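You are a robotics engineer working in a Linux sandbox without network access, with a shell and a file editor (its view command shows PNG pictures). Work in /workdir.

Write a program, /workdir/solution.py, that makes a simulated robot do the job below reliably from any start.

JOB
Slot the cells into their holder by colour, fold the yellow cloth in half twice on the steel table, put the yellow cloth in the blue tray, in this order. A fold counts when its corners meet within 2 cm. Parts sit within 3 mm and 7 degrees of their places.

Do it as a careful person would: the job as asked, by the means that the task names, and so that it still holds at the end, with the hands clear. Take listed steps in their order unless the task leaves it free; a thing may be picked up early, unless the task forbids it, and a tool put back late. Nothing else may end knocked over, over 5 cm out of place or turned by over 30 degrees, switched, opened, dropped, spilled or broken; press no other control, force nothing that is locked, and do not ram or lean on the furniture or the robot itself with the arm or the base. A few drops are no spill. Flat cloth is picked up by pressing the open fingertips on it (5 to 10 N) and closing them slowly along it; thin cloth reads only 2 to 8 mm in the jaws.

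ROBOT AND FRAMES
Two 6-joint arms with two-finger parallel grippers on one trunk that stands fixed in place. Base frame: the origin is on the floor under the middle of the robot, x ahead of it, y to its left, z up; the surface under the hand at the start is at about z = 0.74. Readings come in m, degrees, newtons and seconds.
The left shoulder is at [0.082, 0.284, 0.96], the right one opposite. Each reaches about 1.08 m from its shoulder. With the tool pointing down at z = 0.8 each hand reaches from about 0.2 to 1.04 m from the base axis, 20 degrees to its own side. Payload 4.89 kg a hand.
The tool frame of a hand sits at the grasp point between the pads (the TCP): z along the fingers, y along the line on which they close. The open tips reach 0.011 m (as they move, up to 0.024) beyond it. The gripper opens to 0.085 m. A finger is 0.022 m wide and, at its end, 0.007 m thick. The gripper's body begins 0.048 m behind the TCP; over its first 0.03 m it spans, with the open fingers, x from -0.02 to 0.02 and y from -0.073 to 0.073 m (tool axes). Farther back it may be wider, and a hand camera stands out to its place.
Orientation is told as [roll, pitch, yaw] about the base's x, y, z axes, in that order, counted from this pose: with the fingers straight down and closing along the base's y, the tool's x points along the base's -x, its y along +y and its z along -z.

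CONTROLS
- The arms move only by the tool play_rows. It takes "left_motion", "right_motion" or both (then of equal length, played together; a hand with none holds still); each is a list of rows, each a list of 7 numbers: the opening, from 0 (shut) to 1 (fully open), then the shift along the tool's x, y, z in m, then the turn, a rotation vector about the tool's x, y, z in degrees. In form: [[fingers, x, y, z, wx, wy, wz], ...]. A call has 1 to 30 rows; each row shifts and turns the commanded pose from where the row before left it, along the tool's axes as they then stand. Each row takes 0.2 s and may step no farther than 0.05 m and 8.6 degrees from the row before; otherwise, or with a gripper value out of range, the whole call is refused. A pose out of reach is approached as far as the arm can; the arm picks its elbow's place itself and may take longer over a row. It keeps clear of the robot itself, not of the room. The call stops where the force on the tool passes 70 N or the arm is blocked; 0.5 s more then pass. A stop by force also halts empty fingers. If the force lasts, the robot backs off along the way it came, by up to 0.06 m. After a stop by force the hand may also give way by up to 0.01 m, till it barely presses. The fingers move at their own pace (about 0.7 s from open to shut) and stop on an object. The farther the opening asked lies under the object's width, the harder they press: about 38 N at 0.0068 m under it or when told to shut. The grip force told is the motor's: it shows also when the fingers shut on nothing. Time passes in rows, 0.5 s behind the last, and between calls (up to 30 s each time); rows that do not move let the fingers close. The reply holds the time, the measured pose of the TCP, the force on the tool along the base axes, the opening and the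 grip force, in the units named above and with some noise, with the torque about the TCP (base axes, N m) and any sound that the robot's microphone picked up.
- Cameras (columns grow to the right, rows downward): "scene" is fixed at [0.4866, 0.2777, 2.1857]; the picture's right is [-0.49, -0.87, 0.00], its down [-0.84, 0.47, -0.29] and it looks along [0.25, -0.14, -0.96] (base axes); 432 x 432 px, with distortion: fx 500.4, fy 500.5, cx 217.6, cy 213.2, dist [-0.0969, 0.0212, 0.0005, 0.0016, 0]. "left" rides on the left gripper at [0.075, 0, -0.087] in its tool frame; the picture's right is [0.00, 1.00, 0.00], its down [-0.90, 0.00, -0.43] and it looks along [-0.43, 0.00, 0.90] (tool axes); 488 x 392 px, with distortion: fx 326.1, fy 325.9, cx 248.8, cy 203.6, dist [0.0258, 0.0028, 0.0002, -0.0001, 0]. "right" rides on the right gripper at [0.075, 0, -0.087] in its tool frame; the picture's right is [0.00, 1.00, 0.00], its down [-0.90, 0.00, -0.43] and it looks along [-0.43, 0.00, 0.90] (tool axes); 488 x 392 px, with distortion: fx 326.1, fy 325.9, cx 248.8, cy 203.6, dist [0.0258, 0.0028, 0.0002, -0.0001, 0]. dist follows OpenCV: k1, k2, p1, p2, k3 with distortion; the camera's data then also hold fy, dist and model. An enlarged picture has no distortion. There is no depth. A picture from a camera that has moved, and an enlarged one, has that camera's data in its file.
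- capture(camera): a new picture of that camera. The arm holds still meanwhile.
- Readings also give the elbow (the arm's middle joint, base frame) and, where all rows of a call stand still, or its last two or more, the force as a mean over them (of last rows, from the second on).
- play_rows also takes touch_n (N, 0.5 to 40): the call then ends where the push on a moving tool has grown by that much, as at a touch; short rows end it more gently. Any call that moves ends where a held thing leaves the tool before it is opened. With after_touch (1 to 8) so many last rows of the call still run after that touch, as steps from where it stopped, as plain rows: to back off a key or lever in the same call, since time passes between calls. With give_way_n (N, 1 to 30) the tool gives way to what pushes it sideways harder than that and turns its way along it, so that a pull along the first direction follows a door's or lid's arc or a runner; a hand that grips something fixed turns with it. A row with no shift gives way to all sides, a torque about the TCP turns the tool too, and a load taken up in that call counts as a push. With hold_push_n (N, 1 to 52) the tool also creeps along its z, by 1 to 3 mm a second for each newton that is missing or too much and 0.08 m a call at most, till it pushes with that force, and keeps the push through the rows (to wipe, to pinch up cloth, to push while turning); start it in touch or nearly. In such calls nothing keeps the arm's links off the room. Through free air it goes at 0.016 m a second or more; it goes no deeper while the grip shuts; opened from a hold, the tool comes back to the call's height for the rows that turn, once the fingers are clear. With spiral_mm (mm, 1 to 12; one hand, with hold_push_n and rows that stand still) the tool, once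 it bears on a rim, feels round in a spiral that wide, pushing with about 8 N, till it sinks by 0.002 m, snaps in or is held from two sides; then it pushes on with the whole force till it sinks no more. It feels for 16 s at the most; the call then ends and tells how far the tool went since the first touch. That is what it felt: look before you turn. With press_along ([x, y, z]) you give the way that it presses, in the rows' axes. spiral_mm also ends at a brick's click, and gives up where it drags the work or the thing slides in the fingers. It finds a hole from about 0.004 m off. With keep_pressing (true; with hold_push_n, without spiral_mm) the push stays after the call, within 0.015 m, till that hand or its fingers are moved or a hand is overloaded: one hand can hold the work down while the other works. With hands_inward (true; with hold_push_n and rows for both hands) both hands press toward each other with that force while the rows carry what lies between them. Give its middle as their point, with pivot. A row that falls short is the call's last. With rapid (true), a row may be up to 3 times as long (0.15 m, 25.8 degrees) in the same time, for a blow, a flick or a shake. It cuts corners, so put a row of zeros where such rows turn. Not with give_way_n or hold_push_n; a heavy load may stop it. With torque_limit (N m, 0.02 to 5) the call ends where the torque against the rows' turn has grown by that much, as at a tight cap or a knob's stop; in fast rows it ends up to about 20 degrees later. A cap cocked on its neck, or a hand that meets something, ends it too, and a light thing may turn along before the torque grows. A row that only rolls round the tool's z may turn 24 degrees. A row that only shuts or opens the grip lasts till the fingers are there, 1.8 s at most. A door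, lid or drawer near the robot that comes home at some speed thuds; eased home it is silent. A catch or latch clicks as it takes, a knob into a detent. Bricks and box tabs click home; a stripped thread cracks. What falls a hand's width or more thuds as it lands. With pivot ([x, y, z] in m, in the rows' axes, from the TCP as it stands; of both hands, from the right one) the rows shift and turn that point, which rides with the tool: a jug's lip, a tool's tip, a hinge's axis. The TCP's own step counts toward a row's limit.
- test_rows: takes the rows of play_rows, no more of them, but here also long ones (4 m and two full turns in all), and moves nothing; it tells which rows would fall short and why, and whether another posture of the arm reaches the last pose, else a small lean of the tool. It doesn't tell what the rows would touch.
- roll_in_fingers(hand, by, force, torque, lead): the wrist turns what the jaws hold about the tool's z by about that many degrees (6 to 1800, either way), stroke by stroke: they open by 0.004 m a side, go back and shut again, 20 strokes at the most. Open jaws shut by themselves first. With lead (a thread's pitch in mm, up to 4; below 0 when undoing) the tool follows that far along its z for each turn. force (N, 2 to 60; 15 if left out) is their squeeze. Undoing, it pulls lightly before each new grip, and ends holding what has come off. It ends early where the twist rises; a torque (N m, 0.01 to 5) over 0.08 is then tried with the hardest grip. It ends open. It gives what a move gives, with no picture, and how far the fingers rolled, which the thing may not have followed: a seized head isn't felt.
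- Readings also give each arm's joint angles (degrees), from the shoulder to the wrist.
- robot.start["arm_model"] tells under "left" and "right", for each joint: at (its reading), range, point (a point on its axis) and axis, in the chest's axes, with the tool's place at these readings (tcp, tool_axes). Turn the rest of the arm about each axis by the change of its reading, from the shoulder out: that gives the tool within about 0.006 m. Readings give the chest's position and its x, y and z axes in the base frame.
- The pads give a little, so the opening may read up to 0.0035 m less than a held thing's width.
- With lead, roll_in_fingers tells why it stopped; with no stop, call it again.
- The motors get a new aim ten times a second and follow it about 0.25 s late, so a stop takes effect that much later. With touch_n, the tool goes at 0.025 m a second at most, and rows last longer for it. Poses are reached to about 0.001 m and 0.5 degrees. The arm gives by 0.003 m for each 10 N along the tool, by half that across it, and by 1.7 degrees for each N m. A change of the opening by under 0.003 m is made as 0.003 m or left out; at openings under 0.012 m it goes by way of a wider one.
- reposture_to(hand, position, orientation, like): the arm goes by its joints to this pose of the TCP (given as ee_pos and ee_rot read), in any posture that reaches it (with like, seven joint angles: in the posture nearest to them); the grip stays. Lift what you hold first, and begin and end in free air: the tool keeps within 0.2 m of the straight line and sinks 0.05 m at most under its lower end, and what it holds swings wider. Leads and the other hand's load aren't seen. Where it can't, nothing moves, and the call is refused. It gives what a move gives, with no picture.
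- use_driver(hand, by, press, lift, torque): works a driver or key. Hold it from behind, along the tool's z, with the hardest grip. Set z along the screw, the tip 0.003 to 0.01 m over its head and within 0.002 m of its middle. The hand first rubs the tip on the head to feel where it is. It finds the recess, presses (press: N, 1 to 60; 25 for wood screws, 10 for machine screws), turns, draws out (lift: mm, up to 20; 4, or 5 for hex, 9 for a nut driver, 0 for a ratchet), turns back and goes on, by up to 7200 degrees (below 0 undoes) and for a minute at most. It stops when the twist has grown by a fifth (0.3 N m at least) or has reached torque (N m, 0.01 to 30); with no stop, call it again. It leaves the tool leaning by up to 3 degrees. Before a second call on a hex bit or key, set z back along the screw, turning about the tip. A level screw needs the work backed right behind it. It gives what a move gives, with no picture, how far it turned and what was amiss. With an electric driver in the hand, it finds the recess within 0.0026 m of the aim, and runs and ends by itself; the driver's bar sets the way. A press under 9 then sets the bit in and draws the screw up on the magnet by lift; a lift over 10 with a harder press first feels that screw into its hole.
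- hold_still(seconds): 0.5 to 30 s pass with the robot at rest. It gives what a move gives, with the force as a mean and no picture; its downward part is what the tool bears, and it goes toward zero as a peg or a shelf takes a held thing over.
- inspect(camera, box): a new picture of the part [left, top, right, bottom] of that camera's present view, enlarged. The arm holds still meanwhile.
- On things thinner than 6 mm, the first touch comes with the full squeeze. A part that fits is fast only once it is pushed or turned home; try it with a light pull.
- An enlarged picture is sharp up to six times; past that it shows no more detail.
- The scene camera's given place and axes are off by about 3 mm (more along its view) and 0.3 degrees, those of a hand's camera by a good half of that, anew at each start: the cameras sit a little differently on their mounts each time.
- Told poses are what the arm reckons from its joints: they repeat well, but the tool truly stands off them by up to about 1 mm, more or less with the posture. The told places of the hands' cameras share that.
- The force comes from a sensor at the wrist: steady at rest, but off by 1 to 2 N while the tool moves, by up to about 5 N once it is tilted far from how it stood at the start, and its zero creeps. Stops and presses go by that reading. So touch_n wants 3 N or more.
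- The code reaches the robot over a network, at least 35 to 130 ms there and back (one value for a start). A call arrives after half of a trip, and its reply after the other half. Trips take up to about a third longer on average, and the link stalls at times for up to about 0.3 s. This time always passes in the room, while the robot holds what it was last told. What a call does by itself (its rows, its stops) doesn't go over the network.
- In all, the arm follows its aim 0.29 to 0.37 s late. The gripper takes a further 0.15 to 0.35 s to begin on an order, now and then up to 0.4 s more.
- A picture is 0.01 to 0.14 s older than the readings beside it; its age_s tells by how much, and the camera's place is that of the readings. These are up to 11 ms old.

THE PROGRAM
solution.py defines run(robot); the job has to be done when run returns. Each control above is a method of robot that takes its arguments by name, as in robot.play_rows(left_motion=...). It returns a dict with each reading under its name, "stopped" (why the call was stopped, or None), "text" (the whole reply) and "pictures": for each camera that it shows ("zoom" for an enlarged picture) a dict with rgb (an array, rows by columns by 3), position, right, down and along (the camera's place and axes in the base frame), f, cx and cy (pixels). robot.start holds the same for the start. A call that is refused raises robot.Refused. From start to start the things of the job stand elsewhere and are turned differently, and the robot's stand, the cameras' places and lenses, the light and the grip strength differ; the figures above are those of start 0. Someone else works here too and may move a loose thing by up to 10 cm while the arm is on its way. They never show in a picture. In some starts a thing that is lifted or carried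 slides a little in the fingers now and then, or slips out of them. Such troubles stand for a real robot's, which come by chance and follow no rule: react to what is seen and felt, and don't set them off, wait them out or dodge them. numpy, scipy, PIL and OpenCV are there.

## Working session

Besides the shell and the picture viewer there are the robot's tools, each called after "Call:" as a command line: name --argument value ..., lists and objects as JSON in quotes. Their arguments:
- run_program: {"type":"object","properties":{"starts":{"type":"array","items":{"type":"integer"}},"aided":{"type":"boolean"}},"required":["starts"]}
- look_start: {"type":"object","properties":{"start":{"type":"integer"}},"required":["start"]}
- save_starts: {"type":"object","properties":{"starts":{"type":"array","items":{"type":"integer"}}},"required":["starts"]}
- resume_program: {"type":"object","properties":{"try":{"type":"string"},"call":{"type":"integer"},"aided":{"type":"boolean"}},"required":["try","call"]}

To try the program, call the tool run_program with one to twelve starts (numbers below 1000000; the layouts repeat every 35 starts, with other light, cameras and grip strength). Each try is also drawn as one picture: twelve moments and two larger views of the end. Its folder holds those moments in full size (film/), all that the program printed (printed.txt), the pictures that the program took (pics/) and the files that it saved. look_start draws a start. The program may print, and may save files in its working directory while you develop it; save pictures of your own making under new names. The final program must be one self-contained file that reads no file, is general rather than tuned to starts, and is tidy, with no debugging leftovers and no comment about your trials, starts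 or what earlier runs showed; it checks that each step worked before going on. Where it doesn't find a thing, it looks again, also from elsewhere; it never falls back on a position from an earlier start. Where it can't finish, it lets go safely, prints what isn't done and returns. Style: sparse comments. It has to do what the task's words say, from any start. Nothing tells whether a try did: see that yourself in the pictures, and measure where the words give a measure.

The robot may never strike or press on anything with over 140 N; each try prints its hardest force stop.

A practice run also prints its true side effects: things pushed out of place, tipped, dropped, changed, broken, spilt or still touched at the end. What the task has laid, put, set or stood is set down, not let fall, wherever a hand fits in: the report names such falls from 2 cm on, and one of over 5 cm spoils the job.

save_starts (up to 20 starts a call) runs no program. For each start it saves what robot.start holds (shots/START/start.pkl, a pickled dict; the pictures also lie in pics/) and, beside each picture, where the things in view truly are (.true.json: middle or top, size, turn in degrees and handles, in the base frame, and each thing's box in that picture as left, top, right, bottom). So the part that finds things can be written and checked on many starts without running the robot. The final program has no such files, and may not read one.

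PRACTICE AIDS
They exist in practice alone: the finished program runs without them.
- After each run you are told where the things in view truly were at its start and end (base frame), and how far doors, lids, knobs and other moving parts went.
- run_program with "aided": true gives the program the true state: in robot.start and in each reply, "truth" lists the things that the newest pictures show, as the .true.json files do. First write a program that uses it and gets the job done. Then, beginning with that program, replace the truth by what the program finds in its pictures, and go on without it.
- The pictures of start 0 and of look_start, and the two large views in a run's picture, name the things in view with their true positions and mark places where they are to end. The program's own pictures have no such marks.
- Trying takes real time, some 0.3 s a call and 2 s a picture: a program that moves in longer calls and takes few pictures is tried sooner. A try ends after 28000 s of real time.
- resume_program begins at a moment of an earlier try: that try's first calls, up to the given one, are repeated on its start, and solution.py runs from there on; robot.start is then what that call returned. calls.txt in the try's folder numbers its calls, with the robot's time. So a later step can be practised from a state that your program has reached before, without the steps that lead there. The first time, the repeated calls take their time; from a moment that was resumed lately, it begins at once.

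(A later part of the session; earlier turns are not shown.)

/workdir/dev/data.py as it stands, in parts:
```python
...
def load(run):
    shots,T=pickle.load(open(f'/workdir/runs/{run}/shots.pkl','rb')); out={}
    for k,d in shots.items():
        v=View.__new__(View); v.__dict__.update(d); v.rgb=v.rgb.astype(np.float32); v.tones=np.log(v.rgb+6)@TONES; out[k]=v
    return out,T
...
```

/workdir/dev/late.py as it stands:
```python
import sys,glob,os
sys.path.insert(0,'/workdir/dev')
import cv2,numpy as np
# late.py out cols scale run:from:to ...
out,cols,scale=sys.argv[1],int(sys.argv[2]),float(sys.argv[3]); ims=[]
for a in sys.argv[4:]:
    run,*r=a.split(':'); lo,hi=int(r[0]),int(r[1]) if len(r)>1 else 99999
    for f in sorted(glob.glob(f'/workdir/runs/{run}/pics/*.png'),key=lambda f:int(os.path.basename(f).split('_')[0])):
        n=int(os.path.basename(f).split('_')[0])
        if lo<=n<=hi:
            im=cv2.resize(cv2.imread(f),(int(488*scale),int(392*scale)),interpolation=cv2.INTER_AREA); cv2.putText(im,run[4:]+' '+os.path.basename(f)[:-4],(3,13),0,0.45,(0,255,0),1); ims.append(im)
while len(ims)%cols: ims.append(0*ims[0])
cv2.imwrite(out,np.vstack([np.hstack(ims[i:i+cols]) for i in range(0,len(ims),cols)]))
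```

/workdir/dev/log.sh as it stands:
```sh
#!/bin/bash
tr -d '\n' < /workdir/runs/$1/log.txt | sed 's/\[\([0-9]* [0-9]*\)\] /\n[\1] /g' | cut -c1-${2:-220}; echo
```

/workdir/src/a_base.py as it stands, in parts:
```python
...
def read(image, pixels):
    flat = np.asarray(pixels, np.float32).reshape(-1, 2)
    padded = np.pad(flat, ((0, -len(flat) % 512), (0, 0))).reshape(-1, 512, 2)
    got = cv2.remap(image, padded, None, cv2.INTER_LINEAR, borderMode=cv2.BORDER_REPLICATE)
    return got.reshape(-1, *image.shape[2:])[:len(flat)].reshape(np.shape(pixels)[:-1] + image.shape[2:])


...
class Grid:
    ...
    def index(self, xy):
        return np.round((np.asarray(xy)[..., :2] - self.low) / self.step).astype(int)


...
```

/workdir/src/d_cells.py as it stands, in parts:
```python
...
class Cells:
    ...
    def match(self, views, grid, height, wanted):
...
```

```bash
cd /workdir && f() { sed 's/array//g; s/  */ /g' | cut -c1-$1; }; dev/log.sh 036_start4 400 | awk -F'[[ ]' '$2>=239 && $2<=295' | grep -v "SHORT" | f 200; echo; dev/log.sh 036_start6 400 | awk -F'[[ ]' '$2>=228 && $2<=270' | grep -v "SHORT" | f 170; echo;  dev/log.sh 036_start0 400 | awk -F'[[ ]' '$2>=193 && $2<=198' | f 170; dev/log.sh 036_start21 300 | grep -n "match\|TROUBLE\|slot 2" | head -8 | f 250
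```

```text
[241 447] look [ 0.2357 -0.1878] [0.2569 0.1861] -4.2101 0.6573 TRUE [[260,-109,1],[325,-220,1],[258,-285,1],[117,-90,1]]
[241 447] halfway 0.1807 [0.0188, 0.0122, 0.0361] [-0.55, -0.433] 0.3167
[241 447] spread {'left': (([ 0.8026, -0.1071]), -136.77311467320064, -90), 'right': (([ 0.909 , -0.2614]), 35.424156328073366, -90)} [(([ 0.85 , -0.259]), 0.05), (([ 0.923, -0.281]), 1.0), (([ 0.984,
[243 452] agreed 0.8667
[246 462] widths [0.0024, 0.0015]
[247 466] TROUBLE stopped in row 15 (right hand): the held thing left the tool; the commanded pose is now the measured one
[255 482] look [ 0.0999 -0.0031] [0.0823 0.2058] -0.9086 0.7384 TRUE [[11,30,1],[144,-44,9],[27,5,1],[5,47,-56]]
[257 484] look [ 0.0654 -0.012 ] [0.1714 0.195 ] 12.0401 0.7423 TRUE [[11,30,1],[144,-44,9],[27,5,1],[5,47,-56]]
[257 484] halfway 0.1878 [0.0136, 0.0263, 0.0202] [-0.452, -0.546] 0.25
[257 484] spread {'left': (([0.7872, 0.0439]), -56.621897287713864, -90), 'right': (([ 0.7157, -0.0909]), 9.914625138329654, 90)} [(([ 0.669, -0.039]), 0.0), (([ 0.72 , -0.115]), 0.37), (([ 0.809, -0.
[259 488] agreed 0.9595
[262 501] widths [0.0068, 0.0056]
[263 505] widths [0.0041, 0.0024]
[265 507] stretch 0.1888 2.05
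[266 512] widths [0.0041, 0.0024]
[270 523] look [ 0.2644 -0.0543] [0.2186 0.306 ] 22.4207 0.7805 TRUE [[199,70,1],[262,-54,1],[228,-238,1],[111,40,1]]
[272 525] look [ 0.2646 -0.054 ] [0.2185 0.3065] 22.261 0.7791 TRUE [[199,70,1],[262,-54,1],[228,-238,1],[111,40,1]]
[272 525] halfway 0.2978 [0.0043, 0.0129, 0.022] [-0.093, -0.498] 0.5258
[272 525] spread {'left': (([0.8031, 0.0333]), -108.8551709470519, -90), 'right': (([ 0.9041, -0.2113]), 156.47860934409798, 90)} [(([ 0.894, -0.234]), 0.96), (([ 0.982, -0.199]), 0.18), (([1.021, 0.0
[274 530] agreed 0.9214
[277 539] widths [0.0024, 0.0015]
[278 542] widths [0.0024, 0.0015]
[288 552] stretch 0.2731 2.25
[289 557] widths [0.0024, 0.0015]
[293 567] look [ 0.1746 -0.0565] [0.3206 0.3149] -6.8747 0.9547 TRUE [[38,116,5],[7,-194,1],[309,-230,1],[324,58,18]]
[293 567] halfway 0.3104 [0.0028, 0.0013, 0.0011] [-0.028, 0.04] 0.9715
[293 567] halfway 0.3104 [0.0028, 0.0013, 0.0011] [-0.028, 0.04] 0.9715
[293 567] first {'left': (([0.8601, 0.0819]), -95.47503089606394), 'right': (([ 0.8324, -0.1959]), 84.52496910393606)}
[293 567] spread None [(([ 0.675, -0.191]), 0.97), (([ 0.971, -0.228]), 0.4), (([1.013, 0.042]), 0.06), (([0.991, 0.08 ]), 0.16), (([0.708, 0.118]), 1.0)]
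[293 567] shake left [0.7212 0.0979] 33.3394

[231 426] look [0.1185 0.0025] [0.163 0.325] 0.0012 0.9679 TRUE [[39,161,7],[40,-154,1],[47,-156,1],[45,156,4]]
[231 426] ends [[0.1971 0.1615] [0.0377 0.1629]] -89.7575 [0.3176 0.3204]
[231 426] slide [0.7882 0.0027] -44.8787 [0.8046162571993344, 0.0] 89.7575
[238 439] look [ 0.1351 -0.0007] [0.3163 0.161 ] -1.0494 0.9729 TRUE [[-24,-77,-3],[288,-82,1],[290,-77,1],[-21,-68,-7]]
[238 439] ends [[-0.0247 0.0803] [-0.0309 -0.0765]] -0.9673 [0.3176 0.3204]
[238 439] slide [ 0.8018 -0.0008] -0.4837 [0.8046162571993344, 0.0] 0.9673
[245 449] look [ 0.1357 -0.0006] [0.317 0.1609] -1.0606 0.9722 TRUE [[-23,-77,-2],[288,-82,1],[290,-77,1],[-20,-68,-6]]
[245 449] ends [[-0.0239 0.0805] [-0.0307 -0.0765]] -0.7921 [0.3176 0.3204]
[245 449] slide [ 0.8023 -0.0002] -0.3961 [0.8046162571993344, 0.0] 0.7921
[252 458] look [ 0.136 -0.0003] [0.3168 0.1602] -0.6985 0.9777 TRUE [[-23,-77,-2],[288,-82,1],[290,-77,1],[-20,-68,-5]]
[252 458] ends [[-0.0235 0.0804] [-0.0307 -0.0768]] -0.8304 [0.3176 0.3204]
[252 458] slide [ 0.8025 -0.0005] -0.4152 [0.8046162571993344, 0.0] 0.8304
[259 468] look [ 0.1364 -0.0009] [0.317 0.1604] -0.4734 0.9764 TRUE [[-21,-78,1],[291,-81,1],[292,-76,1],[-18,-70,-3]]
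[259 468] TROUBLE it does not slide into place
[264 477] look [ 0.1361 -0.0011] [0.317 0.16 ] -0.6097 0.9766 TRUE [[-21,-78,1],[291,-81,1],[292,-76,1],[-18,-70,-3]]
[264 477] ends [[-0.0215 0.0787] [-0.0236 -0.0783]] -0.487 [0.315]
[264 477] fold 0.0002 [0.0215 0.0236]
[267 486] under [([-0.8, -0.5, -2.8]), ([ 1.7, -2.8, -0.1])]
[268 488] widths [0.0029, 0.0029]
[269 493] widths [0.0023, 0.0023]

[194 318] agreed 0.9476
[197 326] widths [0.0024, 0.0]
[197 326] TROUBLE it is not in the fingers
4:[30 40] match 0.048 [(1, 0.732, 0.154, -0.67), (0, 0.788, 0.456, -0.61), (3, 0.671, 0.329, -0.57), (7, 0.768, 0.406, -0.53), (4, 0.707, 0.055, -0.52), (6, 0.802, 0.115, -0.5), (9, 0.73, 0.11, -0.41), (5, 0.783, 0.217, -0.4), (8, 0.808, 0.027, -0.3)
5:[30 40] match 0.0122 [(2, 0.8, -0.056, 0)]
28:[77 124] match 0.048 [(3, 0.671, 0.329, -0.57), (7, 0.769, 0.406, -0.53), (4, 0.707, 0.055, -0.51), (6, 0.802, 0.115, -0.48), (9, 0.73, 0.11, -0.44), (5, 0.783, 0.217, -0.4), (8, 0.808, 0.028, -0.3), (2, 0.81, -0.026, 0)]
29:[77 124] match 0.0122 [(2, 0.803, -0.029, 0)]
127:[217 355] match 0.048 [(2, 0.806, -0.026, 0)]
128:[217 355] match 0.0122 [(2, 0.798, -0.03, 0)]
139:[237 391] match 0.048 [(2, 0.812, -0.027, 0)]
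140:[237 391] match 0.0122 [(2, 0.803, -0.057, 0)]
```

```bash
cd /workdir && cat > dev/pinches.py <<'E'
import sys,glob,re,numpy as np
from numpy import array
for d in sorted(sum([glob.glob(f'/workdir/runs/{r}_*') for r in sys.argv[1:]],[])):
    L=re.split(r'(?=\[\d+ \d+\] )',open(d+'/log.txt').read().replace('\n',''))
    edge=None;P=None;out=[]
    for i,l in enumerate(L):
        m=re.match(r'\[(\d+) (\d+)\] +(\S+)(.*)',l)
        if not m: continue
        k=m.group(3)
        if k=='edge': edge=float(m.group(4))
        if k=='look' and 'TRUE' in l: P=np.array(eval(l.split('TRUE')[1]))[:,:2]/1000+[edge,0]
        if k=='spread' and 'None' not in l[:30]:
            g=eval(m.group(4)[:m.group(4).index('}')+1]); w=next((x for x in L[i+1:i+4] if 'widths' in x),'none')
            e=[]
            for h in g:
                xy,yaw=g[h][:2]; ax=np.array([-np.sin(np.radians(yaw)),np.cos(np.radians(yaw))])
                c=P[np.argmin(np.linalg.norm(P-xy,axis=1))]-xy
                e.append((round(abs(c@ax)*1000-22.5,1),round(c@[ax[1],-ax[0]]*1000,1)))
            print(d.split('/')[-1],m.group(1),[tuple(map(float,x)) for x in e],w.split('widths')[-1]); out.append(1)
            if len(out)>=2: break
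E
python3 dev/pinches.py 036; python3 dev/late.py view/a.png 4 0.7 036_start21:0:12 >/dev/null; ls runs/036_start21/pics | sort -n | grep png | sed -n '1,22p' | tr '\n' ' '
```

```text
036_start0 192 [(7.2, -2.6), (2.2, 1.6)]  [0.0024, 0.0]
036_start0 206 [(6.8, -2.6), (2.8, 1.0)]  [0.0029, 0.0019]
036_start10 189 [(3.2, -2.6), (-5.4, -3.2)]  [0.0025, 0.0025]
036_start11 194 [(3.8, -0.8), (3.4, 1.2)]  [0.0023, 0.0023]
036_start18 199 [(0.3, -3.3), (8.4, 4.2)]  [0.0024, 0.0024]
036_start2 212 [(-0.6, 1.2), (8.9, -2.3)]  [0.0026, 0.0019]
036_start2 296 [(56.1, -74.5), (90.8, -30.2)]  [0.0035, 0.0064]
036_start21 257 [(0.6, 8.6), (8.0, -3.1)] none
036_start21 266 [(0.8, 8.6), (7.8, -3.1)]  [0.0512, 0.0023]
036_start25 188 [(3.6, 1.9), (-0.1, 4.8)]  [0.0024, 0.0032]
036_start32 202 [(5.0, 3.8), (-8.5, -9.4)]  [0.0024, 0.0024]
036_start33 207 [(3.7, -3.7), (-7.3, 4.2)]  [0.0024, 0.0024]
036_start4 223 [(0.4, -0.8), (7.9, 3.5)] none
036_start4 229 [(1.3, -0.7), (7.1, 4.1)] none
036_start6 206 [(3.1, -1.5), (6.0, 1.2)]  [0.0023, 0.002]
036_start6 353 [(-7.2, 18.9), (0.5, 48.9)]  [0.0049, 0.0049]
036_start9 202 [(4.8, -0.1), (3.4, 1.1)]  [0.0024, 0.0024]
000_left.png 000_right.png 000_scene.png 002_left.png 003_right.png 006_left.png 007_right.png 009_left.png 010_right.png 017_left.png 020_left.png 022_left.png 024_left.png 027_left.png 029_left.png 031_left.png 034_left.png 036_left.png 039_zoom.png 041_zoom.png 045_zoom.png 052_zoom.png 
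```

Call:
look_start --start 21

```text
time: 0.0
left_ee_pos: [0.5517, 0.281, 0.9845]
left_ee_rot: [0.0, 0.1, 0.0]
left_contact_force: [0.0, 0.0, 0.0]
left_ft_torque: [0.0, 0.0, 0.0]
left_gripper_width: 0.0851
left_gripper_force: 0.0
left_joint angles: [0.6, 4.6, 0.0, 109.0, 113.5, 90.0, 0.6]
left_elbow: [0.094, 0.4131, 1.384]
right_ee_pos: [0.5276, -0.189, 1.0409]
right_ee_rot: [0.1, -0.1, 0.1]
right_contact_force: [0.0, 0.0, 0.0]
right_ft_torque: [0.0, 0.0, 0.0]
right_gripper_width: 0.0851
right_gripper_force: 0.0
right_joint angles: [11.3, 3.3, 0.0, 101.7, 105.2, 89.9, 11.3]
right_elbow: [0.083, -0.408, 1.3841]
chest position: [0.0, 0.0, 0.9599]
chest axes: [[1.0, 0.0, 0.0], [0.0, 1.0, 0.0], [0.0, 0.0, 1.0]]
pictures: runs/037_start21/pics/000_scene.png, runs/037_start21/pics/000_right.png, runs/037_start21/pics/000_left.png
```

```bash
cd /workdir && python3 - <<'E'
import cv2,numpy as np,glob
fs=[f'runs/036_start21/pics/{n}_left.png' for n in ('020','022','024','027','029','031')]
fs=['runs/036_start21/pics/000_right.png','runs/036_start21/pics/006_left.png']+[fs[i] for i in (2,3,4,5)]
ims=[cv2.imread(f) for f in fs]
cv2.imwrite('view/a.png',np.vstack([np.hstack(ims[:3]),np.hstack(ims[3:])]))
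E
python3 - <<'E'
import sys,json,glob,numpy as np
for s in range(35):
    T={}
    for f in glob.glob(f'/workdir/shots/{s}/pics/*.true.json'):
        j=json.load(open(f)); 
        for t in (j if isinstance(j,list) else j.get('things',j)): T[t['name']]=t
    cells=[t for n,t in T.items() if 'reference cell' in n]
    c=np.array(T['yellow cloth']['own_corners']); 
    key=[k for k in cells[0] if 'middle' in k][0]
    P=np.array([t[key] for t in cells])
    d=min(np.linalg.norm(P[:,:2]-q[:2],axis=1).min() for q in c)
    if len(cells)<10 or d<0.05 or abs(P[:,2]-0.764).max()>0.002: print(s,len(cells),round(d,3),P[:,2].min(),c[:,2].max())
E
```

```text
Traceback (most recent call last):
  File "<stdin>", line 9, in <module>
IndexError: list index out of range
```

View /workdir/view/a.png

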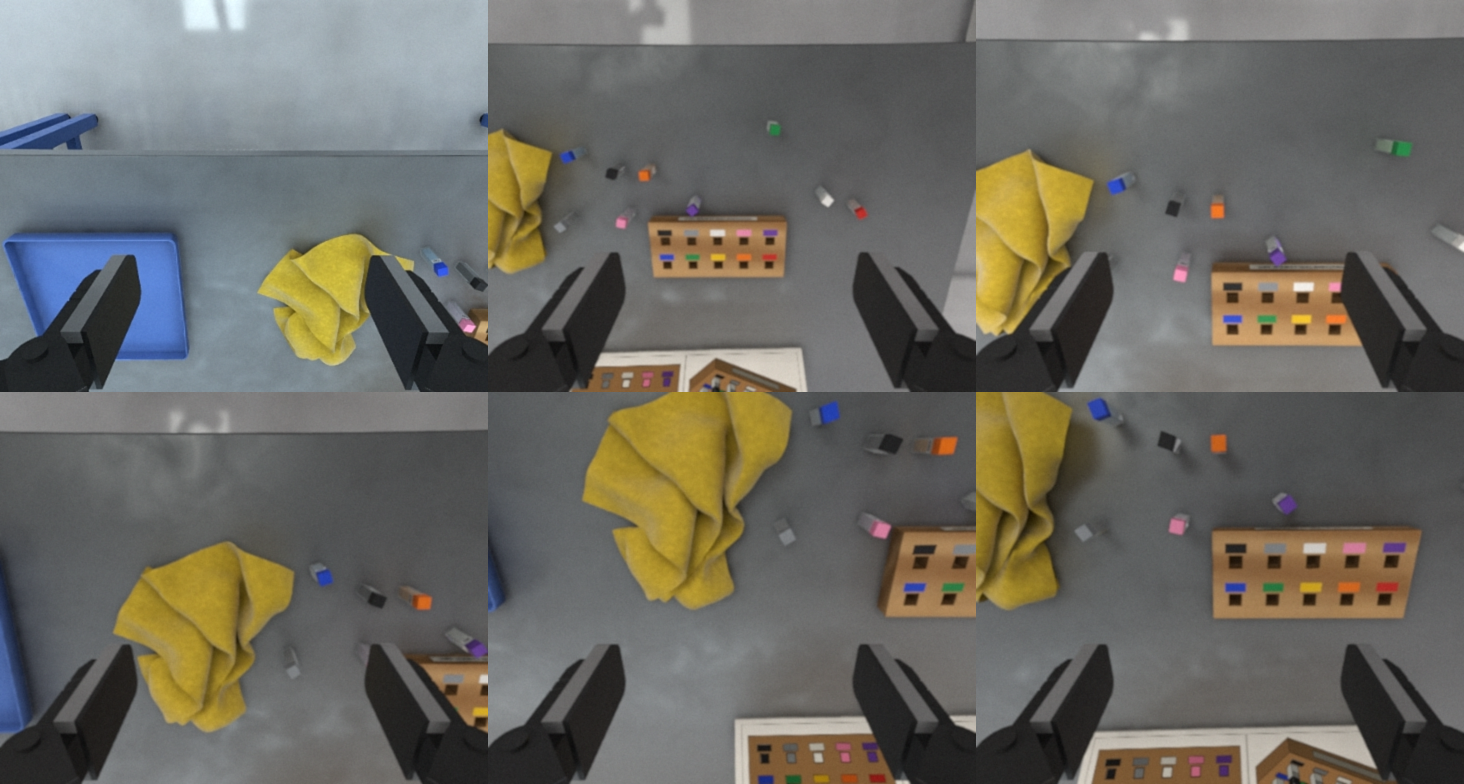

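```bash
cd /workdir && cat > dev/folds.py <<'E'
import sys,glob,re,numpy as np
for d in sorted(sum([glob.glob(f'/workdir/runs/{r}_*') for r in sys.argv[1:]],[])):
    L=re.split(r'(?=\[\d+ \d+\] )',open(d+'/log.txt').read().replace('\n',''))
    out=[];want=None;last=None
    for l in L:
        m=re.match(r'\[(\d+) (\d+)\] +(\S+)(.*)',l)
        if not m: continue
        k=m.group(3)
        P=np.array(eval(l.split('TRUE')[1])) if 'TRUE' in l else None
        if k=='first': want='f1'; near=np.argsort(last[:,0])[:2]; out.append(f'near{sorted(last[near,0].tolist())}')
        if k=='fold': want='f2'; up=np.argsort(last[:,0])[:2]
        if k=='look' and P is not None:
            last=P
            if want=='f1':
                far=[i for i in range(4) if i not in near]
                out.append('f1 '+str([(P[n]-P[min(far,key=lambda f:np.linalg.norm(P[f]-P[n]))])[:2].tolist() for n in sorted(near,key=lambda n:-P[n,1])]).replace(' ',''))
            if want=='f2':
                lo=[i for i in range(4) if i not in up]
                out.append('f2 '+str((P[up].mean(0)-P[lo].mean(0))[:2].tolist()).replace(' ',''))
            want=None
        if k=='END' and P is not None: out.append('end '+str(np.ptp(P,axis=0).tolist()).replace(' ',''))
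    print(d.split('/')[-1],*out)
E
python3 dev/folds.py 036; cat dev/truth.py | head -20
```

```text
036_start0 near[64, 81] f1 [[-63,46],[-34,-20]] end [108,102,5]
036_start10 near[33, 51] f1 [[-6,7],[-5,2]] f2 [9.5,0.5] end [12,6,7]
036_start11 near[49, 54] f1 [[-6,4],[-6,3]] f2 [2.0,4.0] end [10,5,6]
036_start18 near[33, 54] f1 [[-1,5],[-5,3]] f2 [8.5,1.5] end [9,5,8]
036_start2 near[32, 35] f1 [[-5,4],[-7,6]] f2 [5.5,-2.5] end [104,254,8]
036_start21 end [59,37,0]
036_start25 near[47, 52] f1 [[-5,5],[-7,1]] f2 [0.5,-0.5] end [9,3,8]
036_start32 near[33, 35] f1 [[-4,5],[-6,1]] f2 [2.0,2.0] end [7,4,10]
036_start33 near[35, 38] f1 [[-2,7],[-5,3]] f2 [6.5,5.5] end [11,7,9]
036_start4 near[7, 38] f1 [[-29,128],[-115,32]] end [110,119,13]
036_start6 near[29, 36] f1 [[-6,5],[-7,2]] f2 [0.0,4.0] end [249,92,20]
036_start9 near[53, 85] f1 [[-4,5],[-6,-2]] f2 [2.0,2.0] end [10,4,8]
import json,pickle,numpy as np
def truth(s):
    T={}
    for c in ('scene','left','right'):
        for t in json.load(open(f'/workdir/shots/{s}/pics/000_{c}.true.json'))['things']:
            T.setdefault(t['name'],t)
    return T
def start(s): return pickle.load(open(f'/workdir/shots/{s}/start.pkl','rb'))
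def layout(s):
    T=truth(s%35)
    if 'steel table' in T: t=T['steel table']['top']; return round(t[0]-0.394,2),t[1]
    if 'blue tray' in T: t=T['blue tray']['centre']; return round(t[0]-0.21,2),round(t[1]+0.34,2)
    if 'cel tray' in T: t=T['cel tray']['top']; return round(t[0]-0.21,2),round(t[1]+0.34,2)
    t=T['wooden cell holder']['centre']; return round(t[0]-0.28,2),round(t[1]-0.31,2)
```

```bash
cd /workdir && ls && wc -l src/*.py && cat src/a_base.py
```

```text
__pycache__
build.sh
dev
pics
runs
shots
solution.py
src
start0
view
  285 src/a_base.py
  251 src/b_sight.py
  108 src/c_bench.py
  301 src/d_cells.py
   93 src/e_outline.py
  394 src/f_cloth.py
   16 src/z_run.py
 1448 total
"""Slots the cells into their holder, folds the cloth twice and lays it in the tray."""
import contextlib
import itertools

import cv2
import numpy as np
from scipy import ndimage
from scipy.optimize import linear_sum_assignment, minimize
from scipy.spatial.transform import Rotation

HANDS = ("left", "right")
SIDE = {"left": 1, "right": -1}
UP = np.array([0.0, 0.0, 1.0])
OPEN = 0.085


class Trouble(Exception):
    """A step did not work."""


# ---------------------------------------------------------------- geometry

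def unit(v):
    return np.asarray(v, float) / np.linalg.norm(v)


def heading(degrees):
    return np.array([np.cos(np.radians(degrees)), np.sin(np.radians(degrees))])


def bearing(v):
    return float(np.degrees(np.arctan2(v[1], v[0])))


def wrap(degrees, period=360):
    return (degrees + period / 2) % period - period / 2


def across(v):
    return np.array([-v[1], v[0]])


def at(xy, z):
    xy = np.asarray(xy, float)[..., :2]
    return np.concatenate([xy, np.broadcast_to(z, xy.shape[:-1])[..., None]], -1)


def turn(axis, degrees):
    return Rotation.from_euler(axis, degrees, degrees=True).as_matrix()


def downward(yaw=0.0, lean=0.0):
    """Fingers down; a positive lean takes the wrist toward the camera's side."""
    return turn("z", yaw) @ turn("y", -lean) @ np.diag([-1.0, 1.0, -1.0])


def forward(hand, dip, yaw=0.0, toe=0.0):
    """Fingers ahead and dipped, one above the other, the camera on the outer side."""
    s = SIDE[hand]
    return turn("z", yaw) @ turn("y", dip) @ turn("z", -s * toe) @ turn("y", -90) @ downward(-90 * s)


def tip_length(width):
    f = width / OPEN
    return 0.0245 - 0.0135 * f * (0.2 + 0.8 * f)


def by_tips(point, rot, width=0.0):
    """The pose that puts the middle of the fingertips at the point."""
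    return np.asarray(point, float) - rot[:, 2] * tip_length(width), rot


# ---------------------------------------------------------------- pictures

# Columns: brightness, red over green, yellow over blue; all of logarithms.
TONES = np.array([[1 / 3, 1, 0.5], [1 / 3, -1, 0.5], [1 / 3, 0, -1]], np.float32)


def read(image, pixels):
    flat = np.asarray(pixels, np.float32).reshape(-1, 2)
    padded = np.pad(flat, ((0, -len(flat) % 512), (0, 0))).reshape(-1, 512, 2)
    got = cv2.remap(image, padded, None, cv2.INTER_LINEAR, borderMode=cv2.BORDER_REPLICATE)
    return got.reshape(-1, *image.shape[2:])[:len(flat)].reshape(np.shape(pixels)[:-1] + image.shape[2:])


class View:
    """A picture with its camera."""

    def __init__(self, picture, fingers=False):
        self.tones = np.log(np.asarray(picture["rgb"], np.float32) + 6) @ TONES
        self.origin = np.array(picture["position"], float)
        self.axes = np.array([picture["right"], picture["down"], picture["along"]], float)
        self.focal = np.array([picture["f"], picture.get("fy", picture["f"])], float)
        self.centre = np.array([picture["cx"], picture["cy"]], float)
        self.dist = np.zeros(5) if picture.get("dist") is None else np.array(picture["dist"], float)
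        self.size = np.array(self.tones.shape[1::-1])
        self.fingers = fingers

    def slopes(self, points):
        c = (np.asarray(points, float) - self.origin) @ self.axes.T
        return np.clip(c[..., :2] / np.maximum(c[..., 2:], 1e-3), -1.5, 1.5)

    def project(self, points):
        n = self.slopes(points)
        x, y = n[..., 0], n[..., 1]
        k1, k2, p1, p2, k3 = self.dist
        r = x * x + y * y
        bent = np.stack([x * k + 2 * p1 * x * y + p2 * (r + 2 * x * x),
                         y * k + 2 * p2 * x * y + p1 * (r + 2 * y * y)], -1)
        return bent * self.focal + self.centre

    def on_plane(self, pixels, z):
        n = ((np.asarray(pixels, float) - self.centre) / self.focal).reshape(-1, 1, 2)
        n = cv2.undistortPoints(n, np.eye(3), self.dist).reshape(-1, 2)
        rays = at(n, 1.0) @ self.axes
        return self.origin + rays * ((z - self.origin[2]) / rays[:, 2:])

    def shows(self, points):
        px = self.project(points)
        inside = ((px >= 1) & (px <= self.size - 2)).all(-1)
        if self.fingers:
            n = self.slopes(points)
            inside &= (n[..., 1] < 0.085) | (np.abs(n[..., 0]) < 0.3)
        return inside

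    def sample(self, points):
        return read(self.tones, self.project(points))

    def scale(self, point):
        """Pixels to the metre at the point."""
        return self.focal[0] / np.linalg.norm(point - self.origin)


class Grid:
    """A regular grid on a level plane; rows run along x, columns along y."""

    def __init__(self, low, high, step):
        self.low, self.step = np.array(low, float), step
        shape = np.ceil((np.array(high) - self.low) / step).astype(int)
        self.xy = self.low + step * np.stack(np.meshgrid(*map(np.arange, shape), indexing="ij"), -1)

    def picture(self, view, z):
        points = at(self.xy, z)
        return view.sample(points), view.shows(points)

    def place(self, index):
        return self.low + self.step * np.asarray(index, float)

    def index(self, xy):
        return np.round((np.asarray(xy)[..., :2] - self.low) / self.step).astype(int)


# ---------------------------------------------------------------- the robot

class Arms:
    """Moves the hands through poses in the base frame."""

    def __init__(self, robot):
        self.robot = robot
        self.state = dict(robot.start)
        self.opening = {h: min(OPEN, self.width(h)) for h in HANDS}
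        self.model = robot.start["arm_model"]
        self.first = {h: (self.pose(h), View(robot.start["pictures"][h])) for h in HANDS}

    def call(self, name, **args):
        try:
            reply = getattr(self.robot, name)(**args)
        except self.robot.Refused as refusal:
            raise Trouble(f"a call was refused: {refusal}") from None
        self.state.update(reply)
        return reply

    def pose(self, hand):
        tilt = turn("xyz", self.state[hand + "_ee_rot"])
        return np.array(self.state[hand + "_ee_pos"], float), tilt @ downward()

    def width(self, hand):
        return self.state[hand + "_gripper_width"]

    def force(self, hand):
        return np.array(self.state[hand + "_contact_force"], float)

    def joints(self, hand, position, rot):
        """The stretch left in the arm (m) and the angles of its first and last wrist joint."""
        s = SIDE[hand]
        base = np.array(self.model[hand]["point"][0]) + self.state["chest position"]
        wrist = position - 0.242 * rot[:, 2] - base
        swing = np.arctan2(wrist[1], wrist[0]) + s * np.arcsin(min(1.0, 0.134 / np.hypot(*wrist[:2])))
        out = np.array([np.cos(swing), np.sin(swing), 0.0])
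        link = unit(np.cross(rot[:, 2], np.cross(UP, out)))
        reach = wrist - 0.1 * link
        span = np.hypot(reach @ out, reach[2])
        elbow = np.arccos(np.clip((span ** 2 - 0.425 ** 2 - 0.392 ** 2) / (2 * 0.425 * 0.392), -1, 1))
        shoulder = np.arctan2(reach @ out, reach[2]) - np.arctan2(0.392 * np.sin(elbow), 0.425 + 0.392 * np.cos(elbow))
        bend = shoulder + elbow + np.pi / 2 - np.arctan2(link @ out, link[2])
        roll = s * np.arctan2(-rot[:, 1] @ link, -rot[:, 0] @ link)
        return 0.817 - span, np.degrees(bend), np.degrees(roll)

    def reaches(self, hand, position, rot, spare=0.012):
        slack, bend, roll = self.joints(hand, position, rot)
        return spare < slack < 0.6 and bend < 270 and abs(roll) < 168

    def apart(self, poses):
        """Whether the wrists and cameras of two hands that point down keep clear of each other."""
        parts = []
        for hand, (position, rot, *_) in poses.items():
            out = unit(at(position - self.model[hand]["point"][0], 0.0))
            parts.append(position + np.array([0 * out, -0.1 * out, 0.08 * rot[:, 0]]))
        return len(parts) < 2 or np.linalg.norm(parts[0][:, None] - parts[1], axis=-1).min() > 0.105

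    def leg(self, hand, start, end):
        """The turn from one pose to another, rolling the way that the wrist allows."""
        (p0, r0), (p1, r1) = start, end
        z = r0.T @ r1[:, 2]
        axis = np.cross(UP, z)
        tilt = axis / max(np.linalg.norm(axis), 1e-9) * np.arctan2(np.linalg.norm(axis), z[2])
        rest = Rotation.from_rotvec(tilt).as_matrix().T @ r0.T @ r1
        roll = bearing(rest[:2, 0])

        def between(f, roll):
            return p0 + f * (p1 - p0), r0 @ Rotation.from_rotvec(f * tilt).as_matrix() @ turn("z", f * roll)

        mean = (self.joints(hand, p0, r0)[2] + self.joints(hand, p1, r1)[2]) / 2
        roll = min(roll, roll - np.copysign(360, roll),
                   key=lambda r: abs(self.joints(hand, *between(0.5, r))[2] - mean))
        return lambda f: between(f, roll), np.hypot(roll, np.degrees(np.linalg.norm(tilt)))

    def move(self, *ways, step=0.045, swing=8.0, rest=0, **options):
        """Each way holds for some hands (position, rotation[, opening]); None keeps a part as it is."""
        hands = [h for h in HANDS if any(h in way for way in ways)]
        now = {h: self.pose(h) for h in hands}
        rows, places = {h: [] for h in hands}, {h: [] for h in hands}
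        for way in (*ways, *[{}] * rest):
            legs, count = {}, way.get("rows", 1)
            for h in hands:
                goal = way.get(h, (None, None))
                end = tuple(old if new is None else np.asarray(new, float) for old, new in zip(now[h], goal))
                if len(goal) > 2:
                    self.opening[h] = goal[2]
                legs[h], angle = self.leg(h, now[h], end)
                length = np.linalg.norm(end[0] - now[h][0])
                count = max(count, int(np.ceil(max(length / way.get("step", step), angle / swing))))
            for h, i in itertools.product(hands, range(count)):
                (p0, r0), now[h] = now[h], legs[h]((i + 1) / count)
                twist = Rotation.from_matrix(r0.T @ now[h][1]).as_rotvec(degrees=True)
                rows[h].append([self.opening[h] / OPEN, *(r0.T @ (now[h][0] - p0)), *twist])
                places[h].append(now[h][0])
        for i in range(0, len(rows[hands[0]]), 30):
            motion = {h + "_motion": np.round(rows[h][i:i + 30], 7).tolist() for h in hands}
            reply = self.call("play_rows", **motion, **options)
            if reply["stopped"] and "touch_n" in options:
                return True
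            if reply["stopped"]:
                raise Trouble(reply["stopped"])
            missed = max(np.linalg.norm(self.pose(h)[0] - places[h][:i + 30][-1]) for h in hands)
            if missed > 0.012 and "hold_push_n" not in options:
                note("SHORT", {h: (places[h][:i + 30][-1], self.pose(h)[0]) for h in hands}, [l for l in reply["text"].split("\n") if "reach" in l or "force" in l])  #dbg
                raise Trouble("a hand fell short of its goal")
        return False

    def look(self, hand, fingers=True):
        return View(self.call("capture", camera=hand)["pictures"][hand], fingers)

    def zoom(self, hand, point, radius):
        """An enlarged picture of what lies within the radius of the point."""
        position, rot = self.pose(hand)
        (p0, r0), whole = self.first[hand]
        seen = p0 + r0 @ rot.T @ (point - position)
        half = whole.focal[0] * radius / np.linalg.norm(seen - whole.origin) * whole.size / whole.size[1]
        half = np.clip(half, whole.size / 12, whole.size / 2 - 1)
        middle = np.clip(whole.project(seen), half, whole.size - half)
        box = [int(round(v)) for v in (*(middle - half), *(middle + half))]
        return View(self.call("inspect", camera=hand, box=box)["pictures"]["zoom"])

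    def viewpoint(self, hand, point, distance, yaw=0.0, lean=0.0):
        """A pose from which the point shows clear of the fingers; it leans more where reach is short."""
        (p0, r0), whole = self.first[hand]
        offset = r0.T @ (whole.origin - p0 + distance * unit(whole.axes[2] - 0.19 * whole.axes[1]))
        for extra in range(0, 45, 5):
            rot = downward(yaw, lean + extra)
            position = point - rot @ offset
            if self.reaches(hand, position, rot):
                return position, rot
        return None
```

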